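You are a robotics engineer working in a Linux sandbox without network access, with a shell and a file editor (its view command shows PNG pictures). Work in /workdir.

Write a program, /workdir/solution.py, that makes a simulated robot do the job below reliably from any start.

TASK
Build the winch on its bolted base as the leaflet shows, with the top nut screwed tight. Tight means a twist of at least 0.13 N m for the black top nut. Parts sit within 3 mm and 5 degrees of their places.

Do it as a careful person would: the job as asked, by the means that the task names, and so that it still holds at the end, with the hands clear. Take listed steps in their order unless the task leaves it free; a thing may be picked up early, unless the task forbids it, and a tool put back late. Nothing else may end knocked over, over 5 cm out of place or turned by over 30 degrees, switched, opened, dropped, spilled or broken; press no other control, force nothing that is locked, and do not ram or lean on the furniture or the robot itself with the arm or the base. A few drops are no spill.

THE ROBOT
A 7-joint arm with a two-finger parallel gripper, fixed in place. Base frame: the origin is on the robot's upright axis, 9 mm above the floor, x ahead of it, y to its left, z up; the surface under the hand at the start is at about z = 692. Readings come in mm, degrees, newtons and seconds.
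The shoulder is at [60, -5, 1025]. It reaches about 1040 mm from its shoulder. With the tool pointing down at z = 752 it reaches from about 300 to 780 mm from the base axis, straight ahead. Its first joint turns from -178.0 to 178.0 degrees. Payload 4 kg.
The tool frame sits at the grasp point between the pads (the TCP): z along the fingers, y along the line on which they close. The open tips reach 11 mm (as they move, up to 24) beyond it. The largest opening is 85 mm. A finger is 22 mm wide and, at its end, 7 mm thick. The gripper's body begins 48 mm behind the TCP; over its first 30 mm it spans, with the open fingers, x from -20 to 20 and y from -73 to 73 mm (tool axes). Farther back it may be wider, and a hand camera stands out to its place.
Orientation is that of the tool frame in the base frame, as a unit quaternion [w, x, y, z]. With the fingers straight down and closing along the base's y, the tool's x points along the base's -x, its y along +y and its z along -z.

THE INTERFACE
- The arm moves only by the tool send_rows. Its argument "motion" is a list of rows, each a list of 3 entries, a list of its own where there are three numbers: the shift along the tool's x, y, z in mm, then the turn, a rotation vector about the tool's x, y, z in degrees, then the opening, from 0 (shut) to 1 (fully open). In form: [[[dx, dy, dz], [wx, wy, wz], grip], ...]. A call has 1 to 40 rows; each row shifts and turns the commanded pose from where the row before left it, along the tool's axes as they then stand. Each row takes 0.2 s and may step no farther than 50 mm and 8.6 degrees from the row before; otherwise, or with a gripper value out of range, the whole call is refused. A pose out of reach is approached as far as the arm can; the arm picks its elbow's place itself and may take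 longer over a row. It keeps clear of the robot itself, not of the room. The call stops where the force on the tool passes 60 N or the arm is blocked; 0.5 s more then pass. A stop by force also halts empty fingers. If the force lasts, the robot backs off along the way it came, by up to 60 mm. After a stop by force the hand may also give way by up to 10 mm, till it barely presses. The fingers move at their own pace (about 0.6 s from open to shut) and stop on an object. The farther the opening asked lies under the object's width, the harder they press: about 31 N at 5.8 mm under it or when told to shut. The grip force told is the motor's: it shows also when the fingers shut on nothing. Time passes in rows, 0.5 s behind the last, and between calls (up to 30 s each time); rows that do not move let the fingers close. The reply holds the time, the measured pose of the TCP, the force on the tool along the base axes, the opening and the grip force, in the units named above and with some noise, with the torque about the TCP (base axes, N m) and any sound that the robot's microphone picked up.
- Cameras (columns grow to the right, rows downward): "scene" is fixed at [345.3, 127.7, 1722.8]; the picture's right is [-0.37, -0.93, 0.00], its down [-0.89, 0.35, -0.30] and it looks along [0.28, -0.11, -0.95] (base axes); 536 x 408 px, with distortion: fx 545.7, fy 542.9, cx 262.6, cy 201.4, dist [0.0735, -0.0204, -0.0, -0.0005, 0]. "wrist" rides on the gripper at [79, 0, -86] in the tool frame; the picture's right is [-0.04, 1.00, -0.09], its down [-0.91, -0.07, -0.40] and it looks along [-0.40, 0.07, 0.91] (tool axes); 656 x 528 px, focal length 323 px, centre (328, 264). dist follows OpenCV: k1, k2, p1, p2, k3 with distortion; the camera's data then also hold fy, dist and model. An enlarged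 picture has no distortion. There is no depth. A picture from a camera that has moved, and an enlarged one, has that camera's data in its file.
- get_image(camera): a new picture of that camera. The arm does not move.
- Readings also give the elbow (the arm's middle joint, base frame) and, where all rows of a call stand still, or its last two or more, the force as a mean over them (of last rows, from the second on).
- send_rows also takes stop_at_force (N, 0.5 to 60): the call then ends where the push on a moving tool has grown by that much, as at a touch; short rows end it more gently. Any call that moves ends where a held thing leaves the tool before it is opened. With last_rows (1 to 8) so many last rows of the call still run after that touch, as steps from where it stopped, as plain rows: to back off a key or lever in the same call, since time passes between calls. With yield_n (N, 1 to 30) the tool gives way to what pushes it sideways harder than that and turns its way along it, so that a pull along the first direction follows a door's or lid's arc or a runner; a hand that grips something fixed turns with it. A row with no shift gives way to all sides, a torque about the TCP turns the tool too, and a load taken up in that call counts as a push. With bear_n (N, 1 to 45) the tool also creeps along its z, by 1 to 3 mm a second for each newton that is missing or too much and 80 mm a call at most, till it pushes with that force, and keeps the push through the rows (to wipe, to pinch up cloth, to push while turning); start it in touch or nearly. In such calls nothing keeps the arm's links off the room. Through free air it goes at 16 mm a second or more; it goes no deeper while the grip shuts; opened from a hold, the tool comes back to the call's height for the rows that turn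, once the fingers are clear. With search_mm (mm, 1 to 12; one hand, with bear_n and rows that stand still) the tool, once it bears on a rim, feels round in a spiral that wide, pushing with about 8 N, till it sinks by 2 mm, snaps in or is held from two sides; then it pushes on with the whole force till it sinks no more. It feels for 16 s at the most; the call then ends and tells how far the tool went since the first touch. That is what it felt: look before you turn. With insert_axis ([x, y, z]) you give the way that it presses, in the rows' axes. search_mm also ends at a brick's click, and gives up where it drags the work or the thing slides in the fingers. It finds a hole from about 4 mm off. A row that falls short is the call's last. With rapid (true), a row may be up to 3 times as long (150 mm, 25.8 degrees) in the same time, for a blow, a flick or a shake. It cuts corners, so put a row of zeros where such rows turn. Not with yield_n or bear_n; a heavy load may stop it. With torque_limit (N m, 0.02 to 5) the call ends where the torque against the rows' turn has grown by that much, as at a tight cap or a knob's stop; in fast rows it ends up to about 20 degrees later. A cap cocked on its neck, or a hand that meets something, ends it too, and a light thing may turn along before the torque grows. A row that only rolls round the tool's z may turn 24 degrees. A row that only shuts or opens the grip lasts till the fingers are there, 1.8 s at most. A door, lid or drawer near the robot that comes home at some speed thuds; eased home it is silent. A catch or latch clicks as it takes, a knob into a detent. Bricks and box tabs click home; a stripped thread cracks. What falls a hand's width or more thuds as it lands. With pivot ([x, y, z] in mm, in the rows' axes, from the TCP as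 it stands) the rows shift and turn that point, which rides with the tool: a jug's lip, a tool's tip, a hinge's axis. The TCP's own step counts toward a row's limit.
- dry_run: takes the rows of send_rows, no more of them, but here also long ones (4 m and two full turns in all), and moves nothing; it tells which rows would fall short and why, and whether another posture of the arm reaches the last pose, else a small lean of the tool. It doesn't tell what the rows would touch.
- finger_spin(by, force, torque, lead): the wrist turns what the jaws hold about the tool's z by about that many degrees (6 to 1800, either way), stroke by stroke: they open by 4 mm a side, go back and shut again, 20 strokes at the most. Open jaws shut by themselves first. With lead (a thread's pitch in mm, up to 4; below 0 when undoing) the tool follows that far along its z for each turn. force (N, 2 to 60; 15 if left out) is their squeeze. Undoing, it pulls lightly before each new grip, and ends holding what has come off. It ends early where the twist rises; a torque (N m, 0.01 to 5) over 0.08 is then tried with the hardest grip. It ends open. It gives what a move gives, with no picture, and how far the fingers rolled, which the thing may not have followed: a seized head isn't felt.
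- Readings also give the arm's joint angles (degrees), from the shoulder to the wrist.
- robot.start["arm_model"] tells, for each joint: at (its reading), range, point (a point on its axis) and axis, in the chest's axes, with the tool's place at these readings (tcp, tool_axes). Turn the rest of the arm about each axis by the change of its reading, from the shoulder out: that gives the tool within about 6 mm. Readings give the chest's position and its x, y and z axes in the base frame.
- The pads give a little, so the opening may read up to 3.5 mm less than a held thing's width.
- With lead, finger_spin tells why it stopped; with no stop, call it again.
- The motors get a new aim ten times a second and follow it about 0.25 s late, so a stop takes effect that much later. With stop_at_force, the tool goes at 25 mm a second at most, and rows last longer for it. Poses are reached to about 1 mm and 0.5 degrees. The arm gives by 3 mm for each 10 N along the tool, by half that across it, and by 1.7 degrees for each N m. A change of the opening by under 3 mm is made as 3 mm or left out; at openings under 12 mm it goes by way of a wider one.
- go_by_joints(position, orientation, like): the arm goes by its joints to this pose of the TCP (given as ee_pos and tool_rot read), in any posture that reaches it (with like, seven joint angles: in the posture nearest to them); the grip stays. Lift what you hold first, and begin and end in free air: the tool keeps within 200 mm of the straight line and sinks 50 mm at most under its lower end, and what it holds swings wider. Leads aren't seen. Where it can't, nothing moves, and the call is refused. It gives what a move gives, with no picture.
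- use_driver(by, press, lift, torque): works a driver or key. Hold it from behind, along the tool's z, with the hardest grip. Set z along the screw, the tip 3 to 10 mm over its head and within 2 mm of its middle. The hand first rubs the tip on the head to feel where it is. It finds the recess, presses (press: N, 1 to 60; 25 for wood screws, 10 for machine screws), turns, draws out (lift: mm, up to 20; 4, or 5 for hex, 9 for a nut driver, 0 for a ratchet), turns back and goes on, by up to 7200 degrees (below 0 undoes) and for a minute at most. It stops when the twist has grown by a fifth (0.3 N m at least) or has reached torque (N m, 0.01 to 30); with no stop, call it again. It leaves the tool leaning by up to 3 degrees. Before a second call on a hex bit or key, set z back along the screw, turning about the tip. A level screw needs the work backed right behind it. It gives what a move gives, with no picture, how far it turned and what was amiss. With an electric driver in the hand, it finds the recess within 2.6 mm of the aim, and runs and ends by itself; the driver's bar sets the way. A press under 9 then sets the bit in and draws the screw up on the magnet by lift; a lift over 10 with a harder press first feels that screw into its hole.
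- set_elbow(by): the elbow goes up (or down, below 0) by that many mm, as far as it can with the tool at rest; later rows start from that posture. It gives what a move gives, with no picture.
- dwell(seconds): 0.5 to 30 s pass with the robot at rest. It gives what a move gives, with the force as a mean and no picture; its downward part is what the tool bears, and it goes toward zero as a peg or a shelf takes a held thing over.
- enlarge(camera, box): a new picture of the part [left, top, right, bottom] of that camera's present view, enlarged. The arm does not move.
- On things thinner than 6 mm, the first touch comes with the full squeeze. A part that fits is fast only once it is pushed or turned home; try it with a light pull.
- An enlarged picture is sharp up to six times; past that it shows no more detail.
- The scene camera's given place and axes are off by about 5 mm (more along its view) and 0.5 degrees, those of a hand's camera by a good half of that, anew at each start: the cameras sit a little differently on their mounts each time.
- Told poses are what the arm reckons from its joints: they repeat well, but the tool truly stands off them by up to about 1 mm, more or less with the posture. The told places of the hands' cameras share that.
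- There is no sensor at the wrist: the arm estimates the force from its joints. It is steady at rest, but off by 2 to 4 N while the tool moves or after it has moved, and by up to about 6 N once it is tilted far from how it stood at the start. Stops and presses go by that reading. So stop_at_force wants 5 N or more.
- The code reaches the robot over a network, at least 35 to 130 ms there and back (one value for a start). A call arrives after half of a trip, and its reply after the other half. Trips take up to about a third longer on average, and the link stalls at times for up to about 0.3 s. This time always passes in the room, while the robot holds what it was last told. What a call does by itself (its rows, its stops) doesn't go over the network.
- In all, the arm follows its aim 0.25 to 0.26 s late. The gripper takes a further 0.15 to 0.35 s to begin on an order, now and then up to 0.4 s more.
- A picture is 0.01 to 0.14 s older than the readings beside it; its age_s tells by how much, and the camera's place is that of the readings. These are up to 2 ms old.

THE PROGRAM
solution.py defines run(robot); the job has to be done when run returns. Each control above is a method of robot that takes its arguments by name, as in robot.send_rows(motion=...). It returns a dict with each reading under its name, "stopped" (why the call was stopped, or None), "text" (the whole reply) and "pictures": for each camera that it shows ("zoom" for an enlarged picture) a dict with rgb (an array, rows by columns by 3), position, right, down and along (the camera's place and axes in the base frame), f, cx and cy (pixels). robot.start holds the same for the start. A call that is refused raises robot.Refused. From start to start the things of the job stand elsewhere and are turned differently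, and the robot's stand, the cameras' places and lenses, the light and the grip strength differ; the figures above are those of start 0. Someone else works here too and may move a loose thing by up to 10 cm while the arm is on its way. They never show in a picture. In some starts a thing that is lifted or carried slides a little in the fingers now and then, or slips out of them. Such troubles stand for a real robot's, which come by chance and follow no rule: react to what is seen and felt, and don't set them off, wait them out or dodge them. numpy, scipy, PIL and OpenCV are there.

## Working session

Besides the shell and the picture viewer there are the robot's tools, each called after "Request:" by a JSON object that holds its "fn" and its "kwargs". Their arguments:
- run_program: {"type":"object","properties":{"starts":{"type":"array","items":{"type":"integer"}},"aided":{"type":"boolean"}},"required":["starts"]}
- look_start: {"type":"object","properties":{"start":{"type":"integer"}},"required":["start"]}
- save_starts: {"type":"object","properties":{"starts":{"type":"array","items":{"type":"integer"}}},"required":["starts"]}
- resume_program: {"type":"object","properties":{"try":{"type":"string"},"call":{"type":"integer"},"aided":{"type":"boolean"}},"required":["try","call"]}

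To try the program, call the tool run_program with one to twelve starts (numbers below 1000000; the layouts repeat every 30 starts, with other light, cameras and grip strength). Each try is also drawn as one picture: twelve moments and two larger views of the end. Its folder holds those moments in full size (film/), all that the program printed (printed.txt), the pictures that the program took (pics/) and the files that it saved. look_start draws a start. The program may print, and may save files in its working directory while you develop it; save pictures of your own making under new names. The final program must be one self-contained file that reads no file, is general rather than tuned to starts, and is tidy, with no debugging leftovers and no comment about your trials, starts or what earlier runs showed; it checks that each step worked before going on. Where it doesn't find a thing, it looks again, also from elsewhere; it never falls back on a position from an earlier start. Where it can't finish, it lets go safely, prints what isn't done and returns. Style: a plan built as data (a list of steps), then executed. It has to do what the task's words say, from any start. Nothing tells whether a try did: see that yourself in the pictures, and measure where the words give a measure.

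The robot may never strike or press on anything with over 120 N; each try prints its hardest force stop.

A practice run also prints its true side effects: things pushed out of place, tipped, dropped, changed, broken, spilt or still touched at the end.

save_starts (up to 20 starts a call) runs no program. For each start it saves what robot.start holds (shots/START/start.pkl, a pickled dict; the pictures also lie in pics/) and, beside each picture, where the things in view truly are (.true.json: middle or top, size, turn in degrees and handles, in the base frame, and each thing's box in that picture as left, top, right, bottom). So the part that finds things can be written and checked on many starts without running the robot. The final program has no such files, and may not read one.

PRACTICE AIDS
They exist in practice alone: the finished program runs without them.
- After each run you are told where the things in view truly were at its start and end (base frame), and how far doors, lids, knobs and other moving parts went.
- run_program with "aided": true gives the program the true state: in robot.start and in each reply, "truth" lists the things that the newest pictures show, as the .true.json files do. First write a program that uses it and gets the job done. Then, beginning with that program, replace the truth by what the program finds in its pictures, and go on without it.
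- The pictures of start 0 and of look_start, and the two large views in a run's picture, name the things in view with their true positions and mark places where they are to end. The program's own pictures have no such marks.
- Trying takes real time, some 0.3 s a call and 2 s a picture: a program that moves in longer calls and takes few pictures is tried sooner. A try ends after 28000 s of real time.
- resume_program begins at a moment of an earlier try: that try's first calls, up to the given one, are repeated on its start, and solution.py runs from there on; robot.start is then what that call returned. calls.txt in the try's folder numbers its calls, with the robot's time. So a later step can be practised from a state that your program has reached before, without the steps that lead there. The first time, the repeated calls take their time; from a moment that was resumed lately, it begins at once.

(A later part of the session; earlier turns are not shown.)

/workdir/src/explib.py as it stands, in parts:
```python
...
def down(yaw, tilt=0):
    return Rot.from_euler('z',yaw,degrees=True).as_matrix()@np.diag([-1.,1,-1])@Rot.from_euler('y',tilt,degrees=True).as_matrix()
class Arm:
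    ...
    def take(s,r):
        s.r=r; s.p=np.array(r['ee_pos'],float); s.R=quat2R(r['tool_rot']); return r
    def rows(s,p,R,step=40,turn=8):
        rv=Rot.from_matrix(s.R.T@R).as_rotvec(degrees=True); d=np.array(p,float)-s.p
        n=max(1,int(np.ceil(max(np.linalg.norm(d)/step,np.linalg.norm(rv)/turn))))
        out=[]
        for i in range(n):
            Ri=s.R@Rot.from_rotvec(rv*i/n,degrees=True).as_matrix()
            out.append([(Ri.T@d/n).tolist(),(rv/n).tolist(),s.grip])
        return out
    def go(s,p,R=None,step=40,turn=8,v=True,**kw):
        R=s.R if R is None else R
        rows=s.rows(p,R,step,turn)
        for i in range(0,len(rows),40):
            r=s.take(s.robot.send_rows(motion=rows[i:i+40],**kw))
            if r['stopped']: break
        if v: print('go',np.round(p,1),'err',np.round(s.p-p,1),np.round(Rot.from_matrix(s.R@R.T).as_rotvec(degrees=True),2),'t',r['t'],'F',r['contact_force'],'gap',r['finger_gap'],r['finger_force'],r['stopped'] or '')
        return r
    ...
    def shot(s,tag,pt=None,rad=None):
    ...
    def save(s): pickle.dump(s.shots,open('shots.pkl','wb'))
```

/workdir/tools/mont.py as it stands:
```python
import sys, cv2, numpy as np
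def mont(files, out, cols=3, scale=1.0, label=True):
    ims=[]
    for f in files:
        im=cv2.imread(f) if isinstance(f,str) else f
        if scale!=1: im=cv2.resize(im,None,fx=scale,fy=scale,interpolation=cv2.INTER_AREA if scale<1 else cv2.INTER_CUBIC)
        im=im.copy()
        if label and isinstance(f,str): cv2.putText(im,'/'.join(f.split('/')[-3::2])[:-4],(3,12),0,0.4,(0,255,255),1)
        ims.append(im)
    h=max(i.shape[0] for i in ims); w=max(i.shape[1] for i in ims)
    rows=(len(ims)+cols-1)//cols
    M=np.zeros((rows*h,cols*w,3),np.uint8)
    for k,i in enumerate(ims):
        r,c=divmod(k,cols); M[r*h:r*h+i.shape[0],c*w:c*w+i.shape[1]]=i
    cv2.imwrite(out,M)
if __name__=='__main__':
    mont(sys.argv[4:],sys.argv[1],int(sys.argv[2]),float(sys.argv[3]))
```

Request:
{"fn": "run_program", "kwargs": {"starts": [0]}}

```text
start 0: the program ran to its end; ended at 46 s after 67 calls; force stops 0; side effects: none; picture: runs/003_start0/film.png
truly, at the start (base frame, mm): brass gear middle [678.0, -92.0, 697.0], turned -173.0 degrees; brass gear middle [524.0, 159.0, 697.0], turned -1.0 degrees; white thrust washer middle [554.0, -142.0, 712.0], turned -91.0 degrees; roller bearing middle [726.0, -67.0, 699.0], turned 82.0 degrees; roller bearing middle [561.0, 388.0, 699.0], turned 167.0 degrees; blue spacer middle [765.0, 294.0, 696.0], turned -45.0 degrees; winch drum middle [689.0, 142.0, 720.0], turned 3.0 degrees; black lower jaw middle [536.0, 312.0, 699.0], turned 111.0 degrees; red stripper ring middle [384.0, -223.0, 696.0], turned 85.0 degrees; silver upper jaw middle [643.0, -289.0, 697.0], turned 12.0 degrees; feeder arm middle [506.0, -19.0, 705.0], turned -142.0 degrees; winch spindle middle [360.0, -159.0, 730.0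], turned -106.0 degrees; black top nut middle [466.0, 241.0, 698.0], turned -80.0 degrees; wooden parts holder middle [534.0, -218.0, 711.0], turned -105.0 degrees
truly, at the end (base frame, mm): brass gear middle [678.0, -92.0, 697.0], turned -173.0 degrees; brass gear middle [524.0, 159.0, 697.0], turned -1.0 degrees; white thrust washer middle [554.0, -142.0, 712.0], turned -91.0 degrees; roller bearing middle [726.0, -67.0, 699.0], turned 82.0 degrees; roller bearing middle [561.0, 388.0, 699.0], turned 167.0 degrees; blue spacer middle [765.0, 294.0, 696.0], turned -45.0 degrees; winch drum middle [689.0, 142.0, 720.0], turned 3.0 degrees; black lower jaw middle [536.0, 312.0, 699.0], turned 111.0 degrees; red stripper ring middle [384.0, -223.0, 696.0], turned 85.0 degrees; silver upper jaw middle [643.0, -289.0, 697.0], turned 12.0 degrees; feeder arm middle [506.0, -19.0, 705.0], turned -142.0 degrees; winch spindle middle [360.0, -159.0, 730.0], turned -106.0 degrees; black top nut middle [466.0, 241.0, 698.0], turned -80.0 degrees; wooden parts holder middle [534.0, -218.0, 711.0], turned -105.0 degrees; winch leaflet middle [881.0, -90.0, 823.0], turned -99.0 degrees
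.79] t 11.6 F [0.3, -0.7, 0.1] gap 85.1 0.1 
go [578. -18. 842.] err [-1.9 -1.2 10.1] [-0.23 -0.4   7.79] t 12.4 F [0.3, -0.6, 0.0] gap 85.1 0.1 
[33.1, 89.6, 117.5, 90.0, -89.9, 117.2, -175.3]
go [578. -18. 922.] err [ -1.9  -1.3 -68.9] [-0.23 -0.4   7.79] t 13.5 F [-0.1, -1.2, 0.3] gap 85.1 0.1 
go [578. -18. 922.] err [ -1.9  -1.1 -66.7] [-0.23 -0.4   7.79] t 14.3 F [0.0, -0.9, 0.1] gap 85.1 0.1 
[33.1, 89.3, 117.6, 89.8, -89.6, 117.3, -175.3]
go [578. -18. 842.] err [-1.9 -1.2 13.1] [-0.42 -0.24 67.79] t 15.4 F [0.0, -1.1, 0.2] gap 85.1 0.0 
go [578. -18. 842.] err [-1.9 -1.1 13.1] [-0.42 -0.24 67.79] t 16.3 F [-0.1, -0.9, 0.1] gap 85.1 0.0 
[33.1, 89.3, 117.6, 89.8, -89.6, 117.3, -175.3]
go [578. -18. 922.] err [ -1.9  -1.1 -66.9] [-0.42 -0.24 67.79] t 17.4 F [-0.2, -1.0, 0.2] gap 85.1 0.0 
go [578. -18. 922.] err [ -1.9  -1.1 -66.9] [-0.42 -0.24 67.79] t 18.2 F [0.0, -0.9, 0.1] gap 85.1 0.2 
[33.1, 89.3, 117.6, 89.8, -89.6, 117.3, -175.3]
go [578. -18. 842.] err [-1.9 -1.2 13.1] [ -0.57  -0.   127.79] t 19.3 F [-0.2, -0.9, 0.1] gap 85.1 0.1 
go [578. -18. 842.] err [-1.9 -1.1 13.1] [ -0.57  -0.   127.79] t 20.1 F [-0.1, -1.0, 0.1] gap 85.1 0.2 
[33.1, 89.3, 117.6, 89.8, -89.6, 117.3, -175.3]
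go [578. -18. 922.] err [ -1.9  -1.1 -66.9] [ -0.57  -0.   127.79] t 21.2 F [-0.1, -0.9, 0.1] gap 85.1 0.0 
go [578. -18. 922.] err [ -1.9  -1.1 -66.9] [ -0.57  -0.   127.79] t 22.0 F [-0.1, -1.0, 0.2] gap 85.1 0.1 
[33.1, 89.3, 117.6, 89.8, -89.6, 117.3, -175.3]
go [578. -18. 842.] err [-0.1  0.   0.3] [ 0.13  0.45 -0.1 ] t 27.4 F [0.2, -0.8, 0.6] gap 85.1 0.0 
go [578. -18. 842.] err [-0.2  0.2 -0.5] [-0.06 -0.1   0.25] t 28.2 F [-0.1, -0.8, 1.7] gap 85.1 0.2 
[37.1, 70.0, 88.9, 90.0, -70.0, 88.9, -7.1]
go [578. -18. 922.] err [ 0.  -0.5  0. ] [-0.11 -0.2  -0.26] t 29.8 F [-0.2, -1.3, -2.0] gap 85.1 0.1 
go [578. -18. 922.] err [0.1 0.7 0.1] [0.07 0.36 0.25] t 30.6 F [-0.5, -0.5, -2.1] gap 85.1 0.1 
[36.6, 63.6, 93.1, 83.5, -63.8, 96.0, -10.7]
go [578. -18. 922.] err [ 0.   0.2 -0.2] [ 0.02 -0.26  0.  ] t 34.6 F [-0.2, -1.2, -0.7] gap 85.1 0.0 
go [578. -18. 922.] err [ 0.5 -0.6  0.4] [-0.23 -0.11 -0.23] t 38.4 F [1.2, -1.2, -1.0] gap 85.1 0.0 
jaw 60 60.5 0.1 [577.7, -17.6, 921.7] [1.9, -1.7, -0.6] 39.8
jaw 40 40.3 0.1 [577.7, -17.6, 921.7] [1.7, -1.8, -0.5] 41.1
jaw 20 20.5 0.0 [577.7, -17.6, 921.7] [1.7, -1.7, -0.6] 42.4
jaw 0 0.0 22.7 [577.7, -17.7, 921.7] [1.6, -1.8, -0.5] 43.7
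jaw 85 85.1 0.0 [577.6, -17.7, 921.7] [1.6, -1.8, -0.6] 45.4
32.65029549598694
```

```bash
cd /workdir; cat runs/002_start0/printed.txt; ls runs/002_start0 runs/002_start0/pics | head -30
```

```text
cat: runs/002_start0/printed.txt: No such file or directory
ls: cannot access 'runs/002_start0': No such file or directory
ls: cannot access 'runs/002_start0/pics': No such file or directory
```

```bash
cd /workdir; head -32 runs/003_start0/printed.txt; ls runs/003_start0 ; ls runs/003_start0/pics | wc -l; cd runs/003_start0/pics; python3 ../../../tools/mont.py /workdir/tmp/a.png 3 0.8 $(ls *.png | sed -n '4,6p;10,12p') $(ls *.png | tail -4 | head -3)
```

```text
go [578. -18. 892.] err [-0.1  0.1 -0.3] [-0.23  0.23 -0.11] t 1.9 F [-0.9, -1.0, -0.9] gap 85.1 0.0 
t: 1.9
ee_pos: [577.9, -17.9, 891.7]
tool_rot: [-0.002, 0.001, 1.0, -0.002]
contact_force: [-0.9, -1.0, -0.9]
moment: [0.36, -0.16, 0.11]
finger_gap: 85.1
finger_force: 0.0
joint angles: [16.6, 38.7, 31.6, 85.5, -21.5, 62.1, -160.5]
elbow: [316.1, 70.0, 1351.1]
joints allow a turn about the tool's z of: [40.0, -360.0]
chest position: [-0.1, 0.1, 1024.8]
chest axes: [[1.0, 0.0, 0.0], [0.0, 1.0, 0.0], [0.0, 0.0, 1.0]] dict_keys(['stopped', 'text', 't', 'ee_pos', 'tool_rot', 'contact_force', 'moment', 'finger_gap', 'finger_force', 'joint angles', 'elbow', "joints allow a turn about the tool's z of", 'chest position', 'chest axes', 'pictures']) dict_keys([]) 0.6458470821380615
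go [578. -18. 892.] err [-0.4 -0.3  0.2] [0.   0.11 0.  ] t 2.7 F [-1.3, -0.7, -0.7] gap 85.1 0.0 
go [578. -18. 892.] err [ 0.8 -0.2  0.2] [ 0.46 -0.11  0.  ] t 3.5 F [-1.3, -1.2, -1.1] gap 85.1 0.0 
go [578. -18. 892.] err [-0.1  0.2  0.1] [-0.23 -0.46  0.  ] t 4.3 F [-1.3, -0.4, -0.4] gap 85.1 0.0 
go [578. -18. 842.] err [-0.9 -0.6 -0.7] [0.   0.23 0.  ] t 5.5 F [0.9, -0.5, 0.4] gap 85.1 0.0 
go [578. -18. 842.] err [0.3 0.3 0.5] [0.   0.23 0.  ] t 6.3 F [0.2, -0.8, -1.1] gap 85.1 0.0 
[15.7, 42.6, 30.1, 88.5, -24.2, 55.7, -158.4]
go [578. -18. 922.] err [-0.2  0.2  0.6] [ 0.11 -0.11  0.  ] t 7.6 F [1.3, -1.4, -0.8] gap 85.1 0.0 
go [578. -18. 922.] err [-0.1 -0.1 -0.9] [0.11 0.   0.  ] t 8.4 F [0.7, -0.6, -1.3] gap 85.1 0.0 
[17.2, 36.7, 32.9, 83.3, -20.9, 66.1, -161.0]
go [578. -18. 842.] err [-1.9 -0.9  9.9] [-0.23 -0.4   7.79] t 11.6 F [0.3, -0.7, 0.1] gap 85.1 0.1 
go [578. -18. 842.] err [-1.9 -1.2 10.1] [-0.23 -0.4   7.79] t 12.4 F [0.3, -0.6, 0.0] gap 85.1 0.1 
[33.1, 89.6, 117.5, 90.0, -89.9, 117.2, -175.3]
go [578. -18. 922.] err [ -1.9  -1.3 -68.9] [-0.23 -0.4   7.79] t 13.5 F [-0.1, -1.2, 0.3] gap 85.1 0.1 
go [578. -18. 922.] err [ -1.9  -1.1 -66.7] [-0.23 -0.4   7.79] t 14.3 F [0.0, -0.9, 0.1] gap 85.1 0.1 
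[33.1, 89.3, 117.6, 89.8, -89.6, 117.3, -175.3]
go [578. -18. 842.] err [-1.9 -1.2 13.1] [-0.42 -0.24 67.79] t 15.4 F [0.0, -1.1, 0.2] gap 85.1 0.0 
go [578. -18. 842.] err [-1.9 -1.1 13.1] [-0.42 -0.24 67.79] t 16.3 F [-0.1, -0.9, 0.1] gap 85.1 0.0 
[33.1, 89.3, 117.6, 89.8, -89.6, 117.3, -175.3]
go [578. -18. 922.] err [ -1.9  -1.1 -66.9] [-0.42 -0.24 67.79] t 17.4 F [-0.2, -1.0, 0.2] gap 85.1 0.0 
calls.txt
film
film.png
pics
printed.txt
shots.pkl
solution.py
76
```

View /workdir/tmp/a.png

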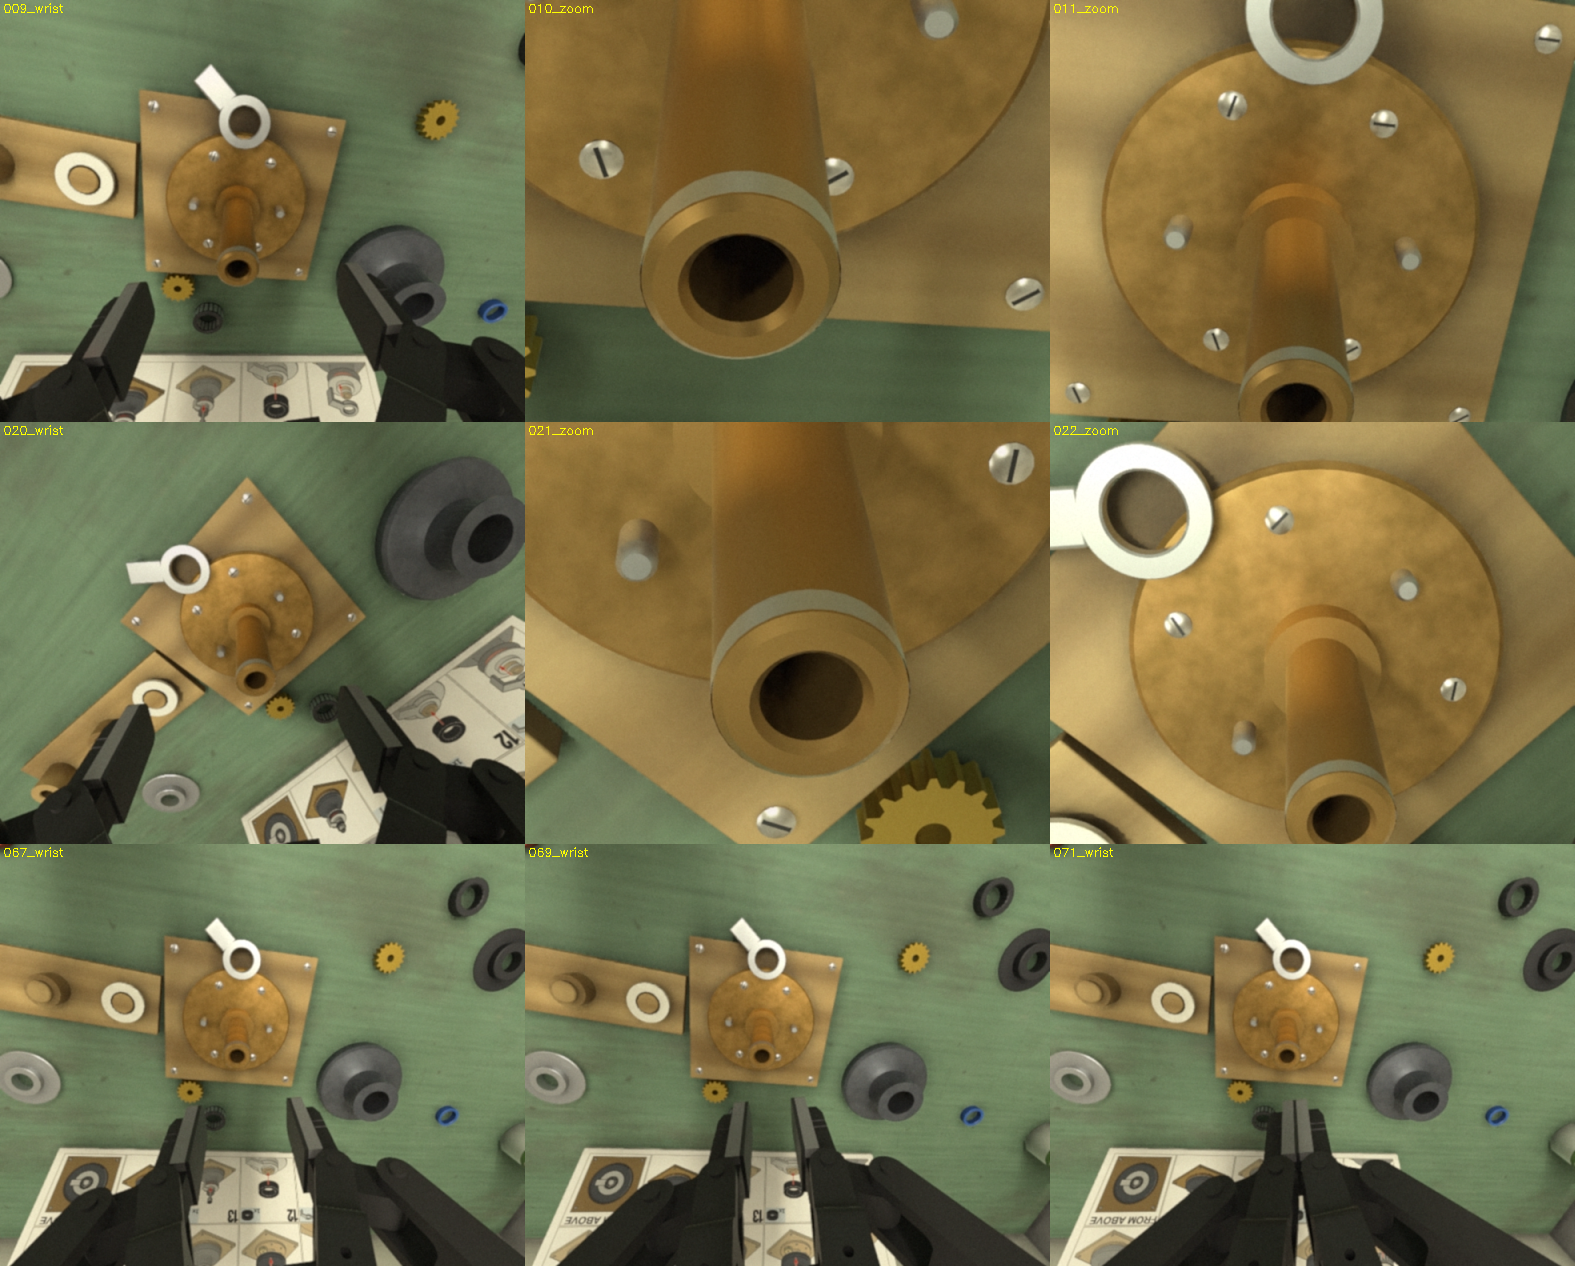

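```bash
cd /workdir; cat src/explib.py > solution.py; cat >> solution.py <<'EOF'
def R2q(R):
    q=Rot.from_matrix(R).as_quat(); return [float(q[3]),float(q[0]),float(q[1]),float(q[2])]
def run(robot):
    a=Arm(robot); a.shot('start')
    B=np.array([582,-16,692.])
    r=a.take(robot.go_by_joints(position=(B+[0,0,280]).tolist(),orientation=R2q(down(180)),like=[0,30,0,80,0,70,0])); print(r['text'])
    def raw(rows,**kw):
        r=a.take(robot.send_rows(motion=rows,**kw)); print(rows[0][:2],len(rows),kw,np.round(a.p-B,1),np.round(Rot.from_matrix(a.R@down(180).T).as_rotvec(degrees=True),2),r['contact_force'],r['moment'],r['t'])
    Z=[[0,0,0],[0,0,0],1]
    for i in range(3): raw([Z])
    for i in range(5): raw([[[0,0,10],[0,0,0],1]])
    for i in range(6): raw([[[0.2,0,0],[0,0,0],1]])
    for i in range(4): raw([[[1,0,0],[0,0,0],1]])
    for i in range(4): raw([[[0,0,3],[0,0,0],1]])
    for i in range(4): raw([[[0,0,1],[0,0,0],1]]*5)
    for i in range(4): raw([[[0,0,-5],[0,0,0],1]],stop_at_force=8)
    for i in range(4): raw([[[0,0,-5],[0,0,0],1],Z,Z,Z])
    for yaw in (180,120,60,20,180,240,300,340):
        for z in (150,230):
            a.go(B+[0,0,z],down(yaw)); print(a.r['joint angles'])
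            a.shot('base'); a.shot('top',B+[0,0,115],25); a.shot('disc',B+[0,0,20],70)
    a.go(B+[0,0,230],down(180))
    for t in robot.start['truth']:
        c=np.array(t['centre'])
        for yaw,off in ((180,0),(120,60)):
            R=down(yaw); top=t['foot_top_z'][1]
            p=np.r_[c[:2],max(top+70,0)]-R[:,0]*off
            if np.hypot(*(p-B)[:2])<160: p[2]=850
            a.go(np.r_[p[:2],880],R,v=False); a.go(p,R,v=False); print(t['name'],a.r['joint angles'],np.round(a.p-p,1))
            a.shot(t['name'],c,max(t['size'])*0.65)
            a.go(np.r_[p[:2],880],R,v=False)
    a.save()
EOF
```

```text
(no output)
```

Request:
{"fn": "run_program", "kwargs": {"starts": [0], "aided": true}}

```text
start 0: the program ran to its end; ended at 222 s after 213 calls; force stops 0; side effects: none; picture: runs/004_start0/film.png
truly, at the start (base frame, mm): brass gear middle [678.0, -92.0, 697.0], turned -173.0 degrees; brass gear middle [524.0, 159.0, 697.0], turned -1.0 degrees; white thrust washer middle [554.0, -142.0, 712.0], turned -91.0 degrees; roller bearing middle [726.0, -67.0, 699.0], turned 82.0 degrees; roller bearing middle [561.0, 388.0, 699.0], turned 167.0 degrees; blue spacer middle [765.0, 294.0, 696.0], turned -45.0 degrees; winch drum middle [689.0, 142.0, 720.0], turned 3.0 degrees; black lower jaw middle [536.0, 312.0, 699.0], turned 111.0 degrees; red stripper ring middle [384.0, -223.0, 696.0], turned 85.0 degrees; silver upper jaw middle [643.0, -289.0, 697.0], turned 12.0 degrees; feeder arm middle [506.0, -19.0, 705.0], turned -142.0 degrees; winch spindle middle [360.0, -159.0, 730.0], turned -106.0 degrees; black top nut middle [466.0, 241.0, 698.0], turned -80.0 degrees; wooden parts holder middle [534.0, -218.0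, 711.0], turned -105.0 degrees
truly, at the end (base frame, mm): brass gear middle [678.0, -92.0, 697.0], turned -173.0 degrees; brass gear middle [524.0, 159.0, 697.0], turned -1.0 degrees; white thrust washer middle [554.0, -142.0, 712.0], turned -91.0 degrees; roller bearing middle [726.0, -67.0, 699.0], turned 82.0 degrees; roller bearing middle [561.0, 388.0, 699.0], turned 167.0 degrees; blue spacer middle [765.0, 294.0, 696.0], turned -45.0 degrees; winch drum middle [689.0, 142.0, 720.0], turned 3.0 degrees; black lower jaw middle [536.0, 312.0, 699.0], turned 111.0 degrees; red stripper ring middle [384.0, -223.0, 696.0], turned 85.0 degrees; silver upper jaw middle [643.0, -289.0, 697.0], turned 12.0 degrees; feeder arm middle [506.0, -19.0, 705.0], turned -142.0 degrees; winch spindle middle [360.0, -159.0, 730.0], turned -106.0 degrees; black top nut middle [466.0, 241.0, 698.0], turned -80.0 degrees; wooden parts holder middle [534.0, -218.0, 711.0], turned -105.0 degrees; winch leaflet middle [881.0, -90.0, 823.0], turned -99.0 degrees
err [ 0.4  0.9 -0.6] [ 0.09 -0.13  0.19] t 71.9 F [0.0, -0.5, -1.3] gap 85.1 0.1 
[-23.2, 47.0, -38.0, 86.3, 32.0, 57.9, 137.0]
go [582. -16. 922.] err [ 0.1 -0.3  0.5] [ 0.07 -0.25  0.08] t 73.4 F [-0.6, -1.1, -0.8] gap 85.1 0.0 
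[-24.6, 41.2, -41.2, 80.5, 27.8, 68.4, 140.4]
go [582. -16. 922.] err [ 0.  -0.1  0. ] [ 0.11  0.23 -0.34] t 78.5 F [0.2, -1.5, 0.7] gap 85.1 0.1 
brass gear [-8.3, 52.4, 0.2, 60.3, 0.5, 67.2, 8.5] [-1.3  0.   0.6]
brass gear [2.8, 48.2, 13.6, 70.4, -11.4, 62.7, -48.2] [ 0.4 -0.2 -0.4]
brass gear [18.0, 44.2, -1.2, 96.8, 1.1, 39.2, -19.9] [-1.   0.4  0. ]
brass gear [33.5, 43.5, 11.9, 99.0, -12.9, 38.8, -74.8] [-0.5 -0.1  1. ]
white thrust washer [-16.1, 39.3, 0.2, 88.5, 0.0, 52.3, 16.3] [-0.1 -0.5 -1.7]
white thrust washer [-0.9, 35.1, 15.3, 98.0, -11.3, 48.4, -38.8] [-0.4 -0.3 -0.7]
roller bearing [-5.2, 60.1, 1.5, 43.3, -1.2, 76.5, 6.5] [1.6 0.9 2.2]
roller bearing [3.9, 54.5, 13.2, 56.5, -11.4, 70.2, -52.3] [-0.3 -0.6 -0.2]
roller bearing [37.6, 59.0, 0.3, 60.5, -0.6, 60.5, -37.5] [0.5 0.3 0. ]
roller bearing [48.0, 60.6, 12.6, 57.3, -12.4, 63.2, -95.8] [1.2 0.5 1. ]
blue spacer [27.1, 77.3, 9.3, 2.6, -9.0, 99.5, -41.3] [-59.6  34.4  90.1]
blue spacer [27.2, 79.2, 17.8, 1.9, -17.3, 97.7, -54.6] [-22.3 -15.3  68.2]
winch drum [18.6, 57.8, 14.6, 55.8, -12.8, 67.8, -6.3] [ 0.2 -1.1  0.3]
winch drum [28.5, 56.7, 25.2, 60.6, -22.8, 67.3, -64.3] [0.  0.2 1.2]
black lower jaw [39.5, 51.5, 11.5, 79.3, -11.7, 50.2, -24.5] [-0.4  0.8 -0.1]
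black lower jaw [52.2, 53.8, 25.0, 77.4, -24.8, 54.4, -81.4] [-0.1  0.   0.3]
red stripper ring [-25.3, 37.4, 13.3, 116.8, -17.3, 27.7, 51.4] [-0.2 -0.6 -0.5]
red stripper ring [-14.1, 34.8, 22.2, 127.1, -32.7, 23.8, 2.9] [-0.6  0.4  0. ]
silver upper jaw [-20.0, 62.0, 16.4, 55.7, -16.2, 64.1, 34.9] [ 0.9 -0.1  0. ]
silver upper jaw [-9.9, 57.3, 27.8, 70.9, -27.4, 58.3, -18.6] [ 0.  -0.8 -0.8]
feeder arm [7.7, 32.4, 15.3, 103.0, -11.4, 46.3, 13.6] [-0.3 -0.7  0.6]
feeder arm [26.1, 31.4, 31.2, 109.4, -22.7, 45.3, -42.3] [ 0.   0.8 -0.1]
winch spindle [-12.4, 24.1, 20.2, 123.6, -13.8, 34.8, 42.4] [ 0.3  0.6 -0.7]
winch spindle [2.9, 20.7, 31.4, 132.4, -20.6, 31.7, -15.3] [ 0.1 -0.1 -0.6]
black top nut [38.1, 42.6, 11.2, 101.2, -12.3, 37.5, -19.8] [-0.8  1.   0.1]
black top nut [53.7, 44.4, 24.7, 100.5, -26.3, 41.0, -74.7] [-0.3  0.1  0.9]
wooden parts holder [-17.1, 44.6, 13.2, 89.4, -12.7, 47.6, 35.2] [-0.1 -0.8 -0.4]
wooden parts holder [-3.1, 41.6, 27.3, 100.5, -25.9, 44.3, -16.5] [-1.2 -0.3  0. ]
```

```bash
cd /workdir; d=$(ls -d runs/* | tail -1); head -48 $d/printed.txt
```

```text
t: 8.0
ee_pos: [582.6, -15.9, 971.9]
tool_rot: [0.002, 1.0, 0.0, -0.002]
contact_force: [0.8, -1.5, -0.7]
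moment: [0.27, 0.06, 0.08]
finger_gap: 85.1
finger_force: 0.0
joint angles: [-0.9, 32.4, 1.5, 75.9, -0.7, 71.9, 2.4]
elbow: [285.1, -9.0, 1380.1]
chest position: [-0.1, 0.1, 1024.8]
chest axes: [[1.0, 0.0, 0.0], [0.0, 1.0, 0.0], [0.0, 0.0, 1.0]]
[[0, 0, 0], [0, 0, 0]] 1 {} [  0.6   0.  279.8] [-0.23  0.23 -0.11] [0.6, -1.5, -0.8] [0.27, 0.03, 0.08] 8.8
[[0, 0, 0], [0, 0, 0]] 1 {} [  0.6   0.  279.9] [-0.23  0.23 -0.11] [0.8, -1.5, -0.8] [0.26, 0.06, 0.08] 9.6
[[0, 0, 0], [0, 0, 0]] 1 {} [  0.6   0.  279.9] [-0.23  0.23 -0.11] [0.8, -1.4, -0.8] [0.25, 0.06, 0.08] 10.4
[[0, 0, 10], [0, 0, 0]] 1 {} [-4.000e-01  2.000e-01  2.697e+02] [-0.11  0.34 -0.11] [-0.8, -1.1, 0.3] [0.36, -0.19, 0.2] 11.2
[[0, 0, 10], [0, 0, 0]] 1 {} [1.000e-01 1.000e-01 2.602e+02] [-0.11  0.34 -0.11] [0.2, -0.1, 0.4] [0.17, -0.02, 0.13] 12.0
[[0, 0, 10], [0, 0, 0]] 1 {} [0.000e+00 1.000e-01 2.501e+02] [-0.11  0.34 -0.11] [0.2, -1.1, 0.0] [0.19, -0.07, 0.09] 12.8
[[0, 0, 10], [0, 0, 0]] 1 {} [0.000e+00 1.000e-01 2.397e+02] [-0.11  0.34 -0.11] [0.8, -1.9, -2.0] [0.45, 0.13, 0.09] 13.7
[[0, 0, 10], [0, 0, 0]] 1 {} [ 2.000e-01 -1.000e-01  2.298e+02] [-0.23  0.23 -0.11] [-0.6, -0.3, 0.2] [0.24, -0.03, 0.06] 14.5
[[0.2, 0, 0], [0, 0, 0]] 1 {} [ 0.000e+00 -1.000e-01  2.298e+02] [-0.23  0.23 -0.11] [-0.6, -0.4, 0.2] [0.25, -0.03, 0.07] 15.3
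[[0.2, 0, 0], [0, 0, 0]] 1 {} [ 0.000e+00 -1.000e-01  2.298e+02] [-0.23  0.23 -0.11] [-0.7, -0.4, 0.3] [0.25, -0.03, 0.06] 16.1
[[0.2, 0, 0], [0, 0, 0]] 1 {} [  0.6  -0.3 229.7] [-0.23  0.34 -0.11] [-0.7, -0.1, 0.0] [0.2, -0.16, 0.08] 16.9
[[0.2, 0, 0], [0, 0, 0]] 1 {} [ 6.000e-01 -2.000e-01  2.301e+02] [-0.23  0.23 -0.11] [-0.5, -0.2, 0.2] [0.21, -0.13, 0.09] 17.7
[[0.2, 0, 0], [0, 0, 0]] 1 {} [ 6.0e-01 -2.0e-01  2.3e+02] [-0.23  0.23 -0.11] [-0.6, -0.1, 0.2] [0.2, -0.14, 0.09] 18.5
[[0.2, 0, 0], [0, 0, 0]] 1 {} [  1.3  -0.6 230. ] [-0.23  0.23 -0.11] [-0.9, -0.6, 0.2] [0.24, -0.09, 0.05] 19.3
[[1, 0, 0], [0, 0, 0]] 1 {} [  1.8   0.4 229.9] [-0.23  0.23 -0.11] [-0.6, -0.6, -0.1] [0.21, -0.11, 0.11] 20.1
[[1, 0, 0], [0, 0, 0]] 1 {} [ 3.200e+00 -1.000e-01  2.301e+02] [-0.23  0.23 -0.11] [-0.5, -0.9, 0.0] [0.27, -0.08, 0.05] 20.9
[[1, 0, 0], [0, 0, 0]] 1 {} [  4.1  -0.3 229.8] [-0.23  0.23 -0.11] [-0.5, -0.9, -0.1] [0.31, -0.01, 0.04] 21.7
[[1, 0, 0], [0, 0, 0]] 1 {} [  5.5   0.  229.5] [-0.23  0.23 -0.11] [-0.2, -1.7, -0.8] [0.33, 0.01, 0.17] 22.5
[[0, 0, 3], [0, 0, 0]] 1 {} [5.300e+00 1.000e-01 2.272e+02] [-0.23  0.34 -0.11] [0.0, -1.2, 0.3] [0.27, -0.1, 0.07] 23.3
[[0, 0, 3], [0, 0, 0]] 1 {} [5.200e+00 1.000e-01 2.233e+02] [-0.23  0.34 -0.11] [0.0, -0.4, 0.3] [0.2, -0.06, 0.14] 24.1
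[[0, 0, 3], [0, 0, 0]] 1 {} [ 5.400e+00 -1.000e-01  2.208e+02] [-0.23  0.23 -0.11] [0.2, -0.7, 0.1] [0.3, 0.03, 0.18] 24.9
[[0, 0, 3], [0, 0, 0]] 1 {} [ 5.400e+00 -1.000e-01  2.176e+02] [-0.23  0.23 -0.11] [0.2, -0.6, -0.4] [0.2, 0.07, 0.12] 25.7
[[0, 0, 1], [0, 0, 0]] 5 {} [5.100e+00 2.000e-01 2.129e+02] [-0.23  0.23 -0.11] [0.1, -0.9, -1.0] [0.31, 0.01, 0.0] 27.3
[[0, 0, 1], [0, 0, 0]] 5 {} [ 5.300e+00 -2.000e-01  2.079e+02] [-0.23  0.34 -0.11] [-0.2, -0.8, 0.1] [0.31, -0.02, 0.12] 28.9
[[0, 0, 1], [0, 0, 0]] 5 {} [ 5.50e+00 -1.00e-01  2.03e+02] [-0.23  0.23 -0.11] [-0.4, -0.4, -0.5] [0.24, -0.06, 0.27] 30.6
[[0, 0, 1], [0, 0, 0]] 5 {} [ 5.20e+00 -1.00e-01  1.98e+02] [-0.23  0.23 -0.11] [0.1, -0.6, 0.1] [0.15, 0.11, 0.18] 32.2
[[0, 0, -5], [0, 0, 0]] 1 {'stop_at_force': 8} [  5.3  -0.3 203.2] [-0.23  0.23 -0.11] [0.8, -0.8, -1.4] [0.2, 0.15, 0.01] 33.0
[[0, 0, -5], [0, 0, 0]] 1 {'stop_at_force': 8} [ 5.000e+00 -1.000e-01  2.082e+02] [-0.23  0.23 -0.11] [1.6, -1.0, -1.6] [0.22, 0.26, 0.03] 33.8
[[0, 0, -5], [0, 0, 0]] 1 {'stop_at_force': 8} [ 5.500e+00 -2.000e-01  2.129e+02] [-0.23  0.23 -0.11] [0.8, -1.0, -1.8] [0.34, 0.13, 0.12] 34.6
[[0, 0, -5], [0, 0, 0]] 1 {'stop_at_force': 8} [ 5.200e+00 -2.000e-01  2.176e+02] [-0.23  0.23 -0.11] [1.2, -2.0, -2.1] [0.46, 0.16, 0.03] 35.4
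[[0, 0, -5], [0, 0, 0]] 4 {} [  4.9  -0.3 222.5] [-0.23  0.23 -0.11] [1.4, -1.3, -1.8] [0.29, 0.16, -0.03] 36.8
[[0, 0, -5], [0, 0, 0]] 4 {} [  5.2  -0.3 228. ] [-0.23  0.23 -0.11] [0.5, -0.9, -1.5] [0.27, 0.11, 0.06] 38.2
[[0, 0, -5], [0, 0, 0]] 4 {} [  5.3  -0.5 233. ] [-0.23  0.23 -0.11] [0.9, -1.5, -1.8] [0.39, 0.08, 0.03] 39.6
[[0, 0, -5], [0, 0, 0]] 4 {} [  5.1  -0.3 237.8] [-0.23  0.23 -0.11] [0.7, -1.3, -3.0] [0.3, 0.16, -0.04] 41.0
go [582. -16. 842.] err [0.1 0.4 0.3] [ 0.34 -0.11 -0.11] t 42.2 F [0.6, -0.4, -1.0] gap 85.1 0.0 
[-0.5, 40.5, 2.6, 87.3, -2.5, 52.1, 4.0]
go [582. -16. 922.] err [0.  0.4 0.4] [-0.11 -0.34  0.46] t 43.5 F [-0.7, -1.2, -0.7] gap 85.1 0.1 
```

```bash
cd /workdir; cat > tools/showshots.py <<'EOF'
import sys,pickle,cv2
sys.path.insert(0,'/workdir/tools'); from mont import mont
S=pickle.load(open(sys.argv[1],'rb'))
idx=eval(sys.argv[4]) if len(sys.argv)>4 else range(len(S))
ims=[]
for i in idx:
    im=cv2.resize(S[i]['rgb'][:,:,::-1],None,fx=float(sys.argv[3]),fy=float(sys.argv[3]),interpolation=cv2.INTER_AREA); cv2.putText(im,f"{i} {S[i]['tag']}",(3,12),0,0.45,(0,255,255),1); ims.append(im)
mont(ims,'/workdir/tmp/a.png',int(sys.argv[2]))
print(len(S))
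EOF
python3 tools/showshots.py runs/004_start0/shots.pkl 4 0.62 "[49,50,53,54,55,56,60,62,63,64,65,67,68,69,71,72,73,74,75,61]"
```

```text
77
```

View /workdir/tmp/a.png

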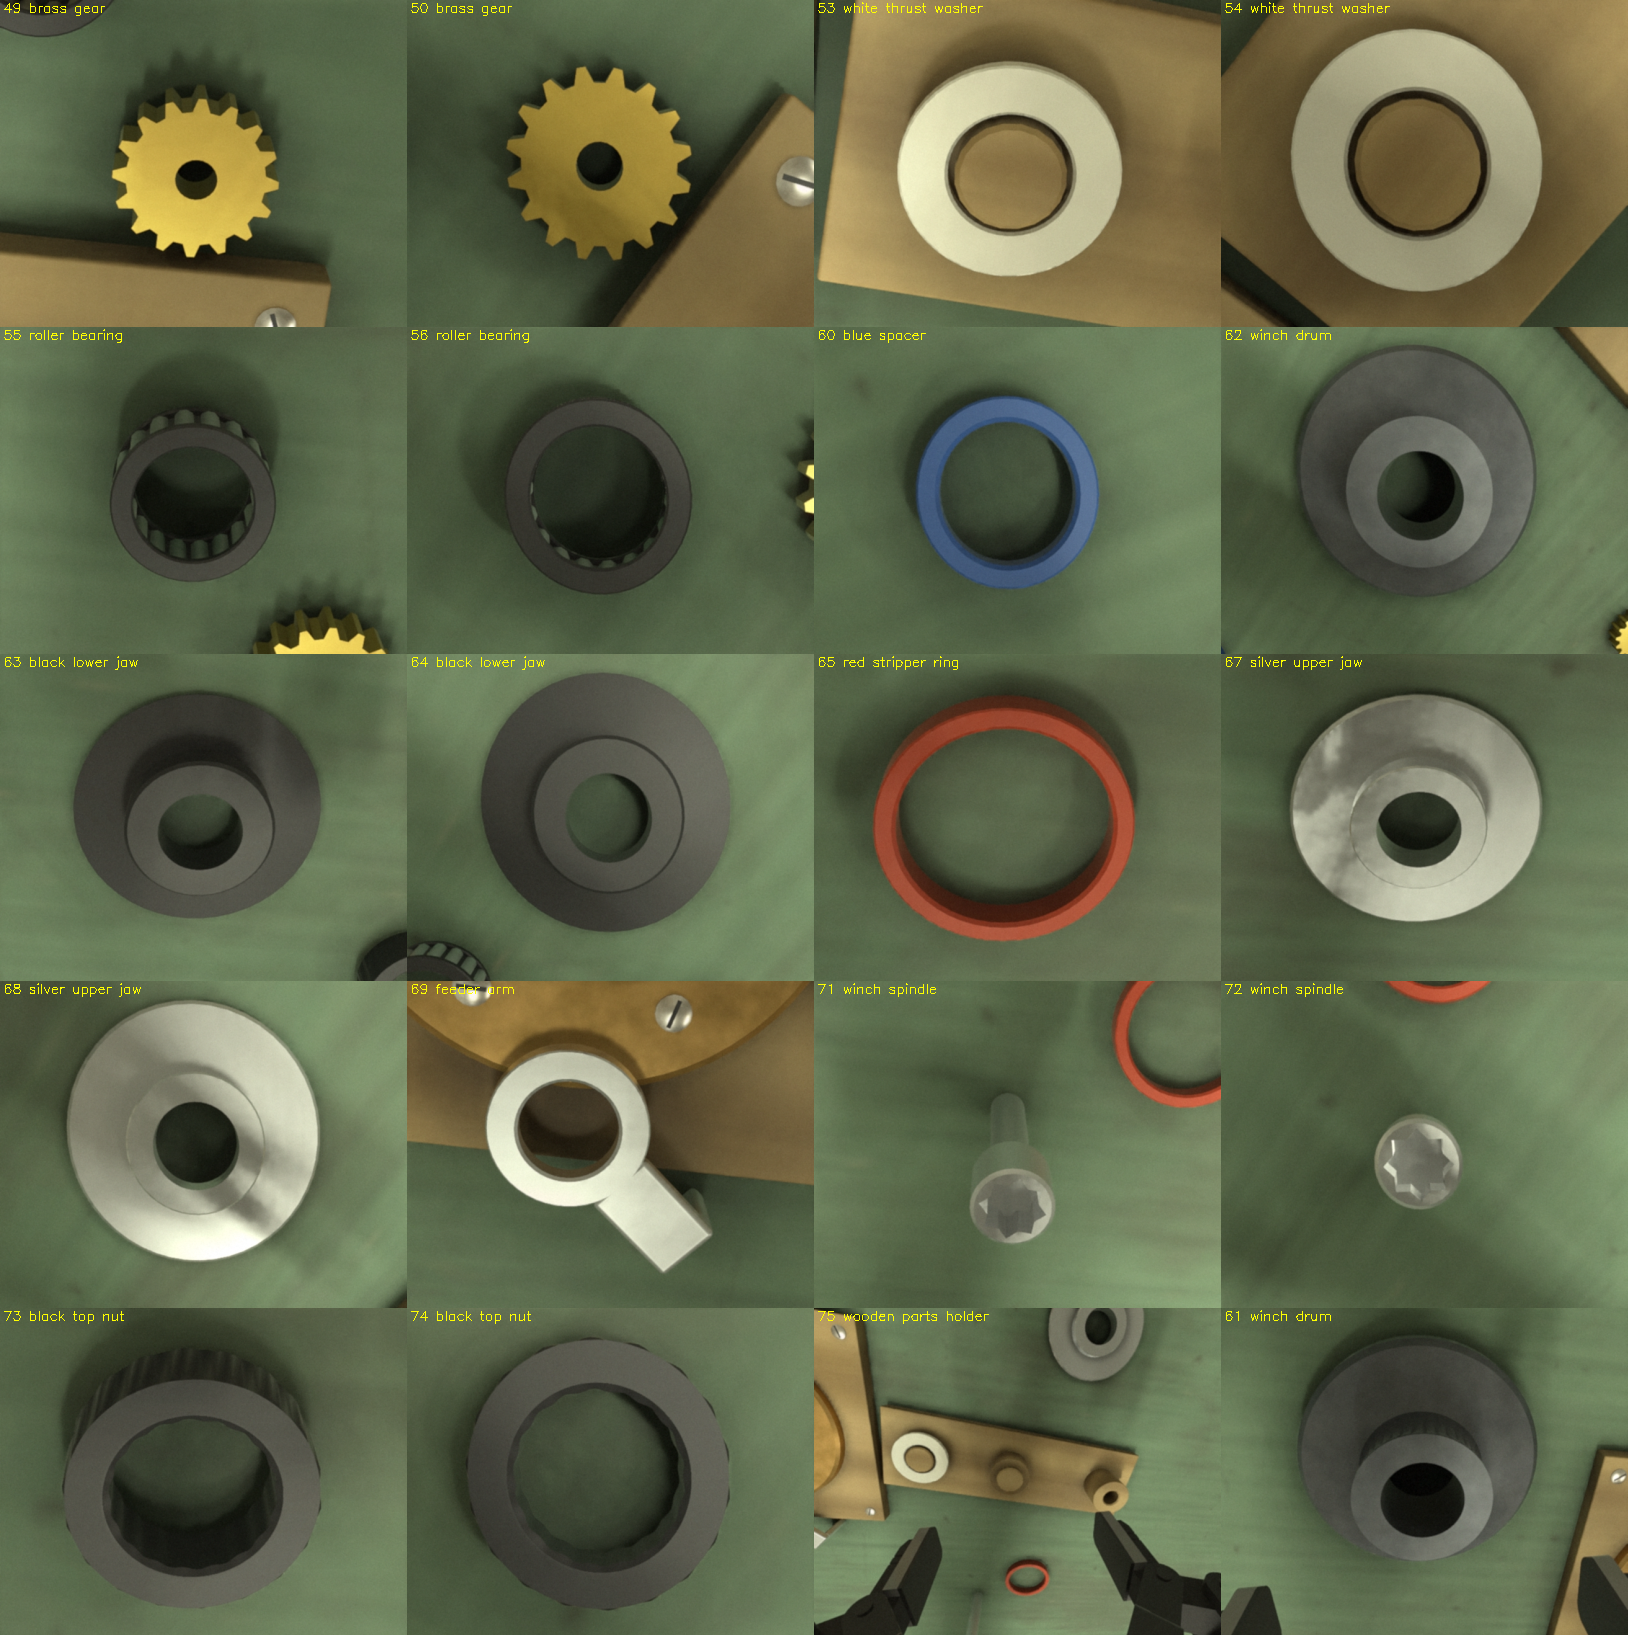

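```bash
cd /workdir
cat > tools/fit0.py <<'EOF'
import numpy as np, cv2, pickle
from scipy.spatial.transform import Rotation as Rot
from scipy.optimize import least_squares
class View:
    def __init__(s,pic):
        s.pic=pic; s.img=cv2.GaussianBlur(np.sqrt(pic['rgb'].astype(np.float32)),(0,0),1.0)
        M=np.array([pic['right'],pic['down'],pic['along']]).T; s.R0=Rot.from_matrix(M).as_matrix(); s.p0=np.array(pic['position'],float)
        s.f0=pic['f']; s.c=np.array([pic['cx'],pic['cy']]); s.set(np.zeros(9))
    def set(s,m):
        s.R=s.R0@Rot.from_rotvec(m[3:6],degrees=True).as_matrix(); s.p=s.p0+s.R0@m[:3]; s.f=s.f0*(1+m[6]/100); s.o=m[7:9]
    def proj(s,P):
        c=(P-s.p)@s.R; return c[...,:2]/c[...,2:]*s.f+s.c+s.o
    def hit(s,uv,z):
        d=s.R@np.r_[(np.array(uv)-s.c-s.o)/s.f,1]; return s.p+d*(z-s.p[2])/d[2]
    def rect(s,c,half,n=600):
        g=np.linspace(-half,half,n); X,Y=np.meshgrid(g,g); P=np.stack([c[0]+X,c[1]-Y,0*X+c[2]],-1)
        uv=s.proj(P).astype(np.float32); return cv2.remap(s.pic['rgb'],uv[...,0],uv[...,1],cv2.INTER_CUBIC)
def circ(c,r,n=72):
    a=np.arange(n)*2*np.pi/n; return np.array(c)+r*np.stack([np.cos(a),np.sin(a),0*a],1)
def edges(v,P,wmm):
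    uv=v.proj(P); t=np.roll(uv,-1,0)-np.roll(uv,1,0); n=np.stack([t[:,1],-t[:,0]],1); n/=np.linalg.norm(n,axis=1)[:,None]
    w=max(2.5,wmm*v.f/np.linalg.norm(P[0]-v.p)); s=np.arange(-w-1,w+1.01,0.5)
    Q=(uv[:,None]+n[:,None]*s[None,:,None]).astype(np.float32)
    pr=cv2.remap(v.img,Q[...,0],Q[...,1],cv2.INTER_CUBIC); g=np.linalg.norm(pr[:,2:]-pr[:,:-2],axis=2); s=s[1:-1]
    k=g.argmax(1); i=np.arange(len(k)); ok=(k>0)&(k<len(s)-1)&(Q.min((1,2))>2)&(Q[...,0].max(1)<653)&(Q[...,1].max(1)<525)&(g.max(1)>0.12)
    k=np.clip(k,1,len(s)-2); a,b,c=g[i,k-1],g[i,k],g[i,k+1]; d=s[k]+0.25*(a-c)/np.minimum(a-2*b+c,-1e-6)
    return ok,(uv+n*d[:,None])[ok],n[ok]
EOF
cat > tmp/m1.py <<'EOF'
import sys; sys.path.insert(0,'tools')
from fit0 import *; from mont import mont
S=pickle.load(open('runs/004_start0/shots.pkl','rb'))
V=[View(s) for s in S[1:49]]
tops=[v for v in V if v.pic['tag']=='top']; obs=[]
for v in tops:
    g=cv2.GaussianBlur(v.pic['rgb'][...,0],(0,0),1.5); m=(g<70).astype(np.uint8)&(v.pic['rgb'][...,1]<=v.pic['rgb'][...,0].astype(int)+4)
    cs=[c for c in cv2.findContours(m,cv2.RETR_EXTERNAL,cv2.CHAIN_APPROX_NONE)[0] if len(c)>100]
    c=min(cs,key=lambda c:np.linalg.norm(c.mean((0,1))-[328,264])); e=cv2.fitEllipse(c); obs.append(e[0])
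def res(x):
    [v.set(np.r_[x[3:],0,0,0]) for v in tops]
    return np.r_[np.concatenate([(v.proj(x[:3])-o)/v.f*np.linalg.norm(x[:3]-v.p) for v,o in zip(tops,obs)]),x[3:6]/30,x[6:]/3]
r=least_squares(res,np.r_[582,-16,807,np.zeros(6)],loss='soft_l1',f_scale=0.2); print(r.x.round(2),r.fun.round(2))
m=np.r_[r.x[3:],0,0,0]; [v.set(m) for v in V]; c=r.x[:3]
ims=[V[5].rect([c[0],c[1],710],100,500),V[3].rect([c[0],c[1],703],100,500),V[1].rect(c+[0,0,2],20,500)]
mont([i[...,::-1] for i in ims],'tmp/a.png',3)
EOF
python3 tmp/m1.py
```

```text
[ 5.8553e+02 -2.2240e+01  8.1058e+02  1.7000e+00  2.1400e+00  1.2000e-01
  4.3000e-01  3.0000e-02  0.0000e+00] [-0.    0.19 -0.05  0.11 -0.04  0.17 -0.14 -0.09 -0.2  -0.16 -0.1  -0.
  0.02 -0.21 -0.09 -0.1   0.15  0.12 -0.02  0.09  0.01  0.09  0.05 -0.05
  0.12 -0.24  0.3  -0.08 -0.04 -0.01  0.12  0.13  0.06  0.07  0.    0.14
  0.01  0.  ]
```

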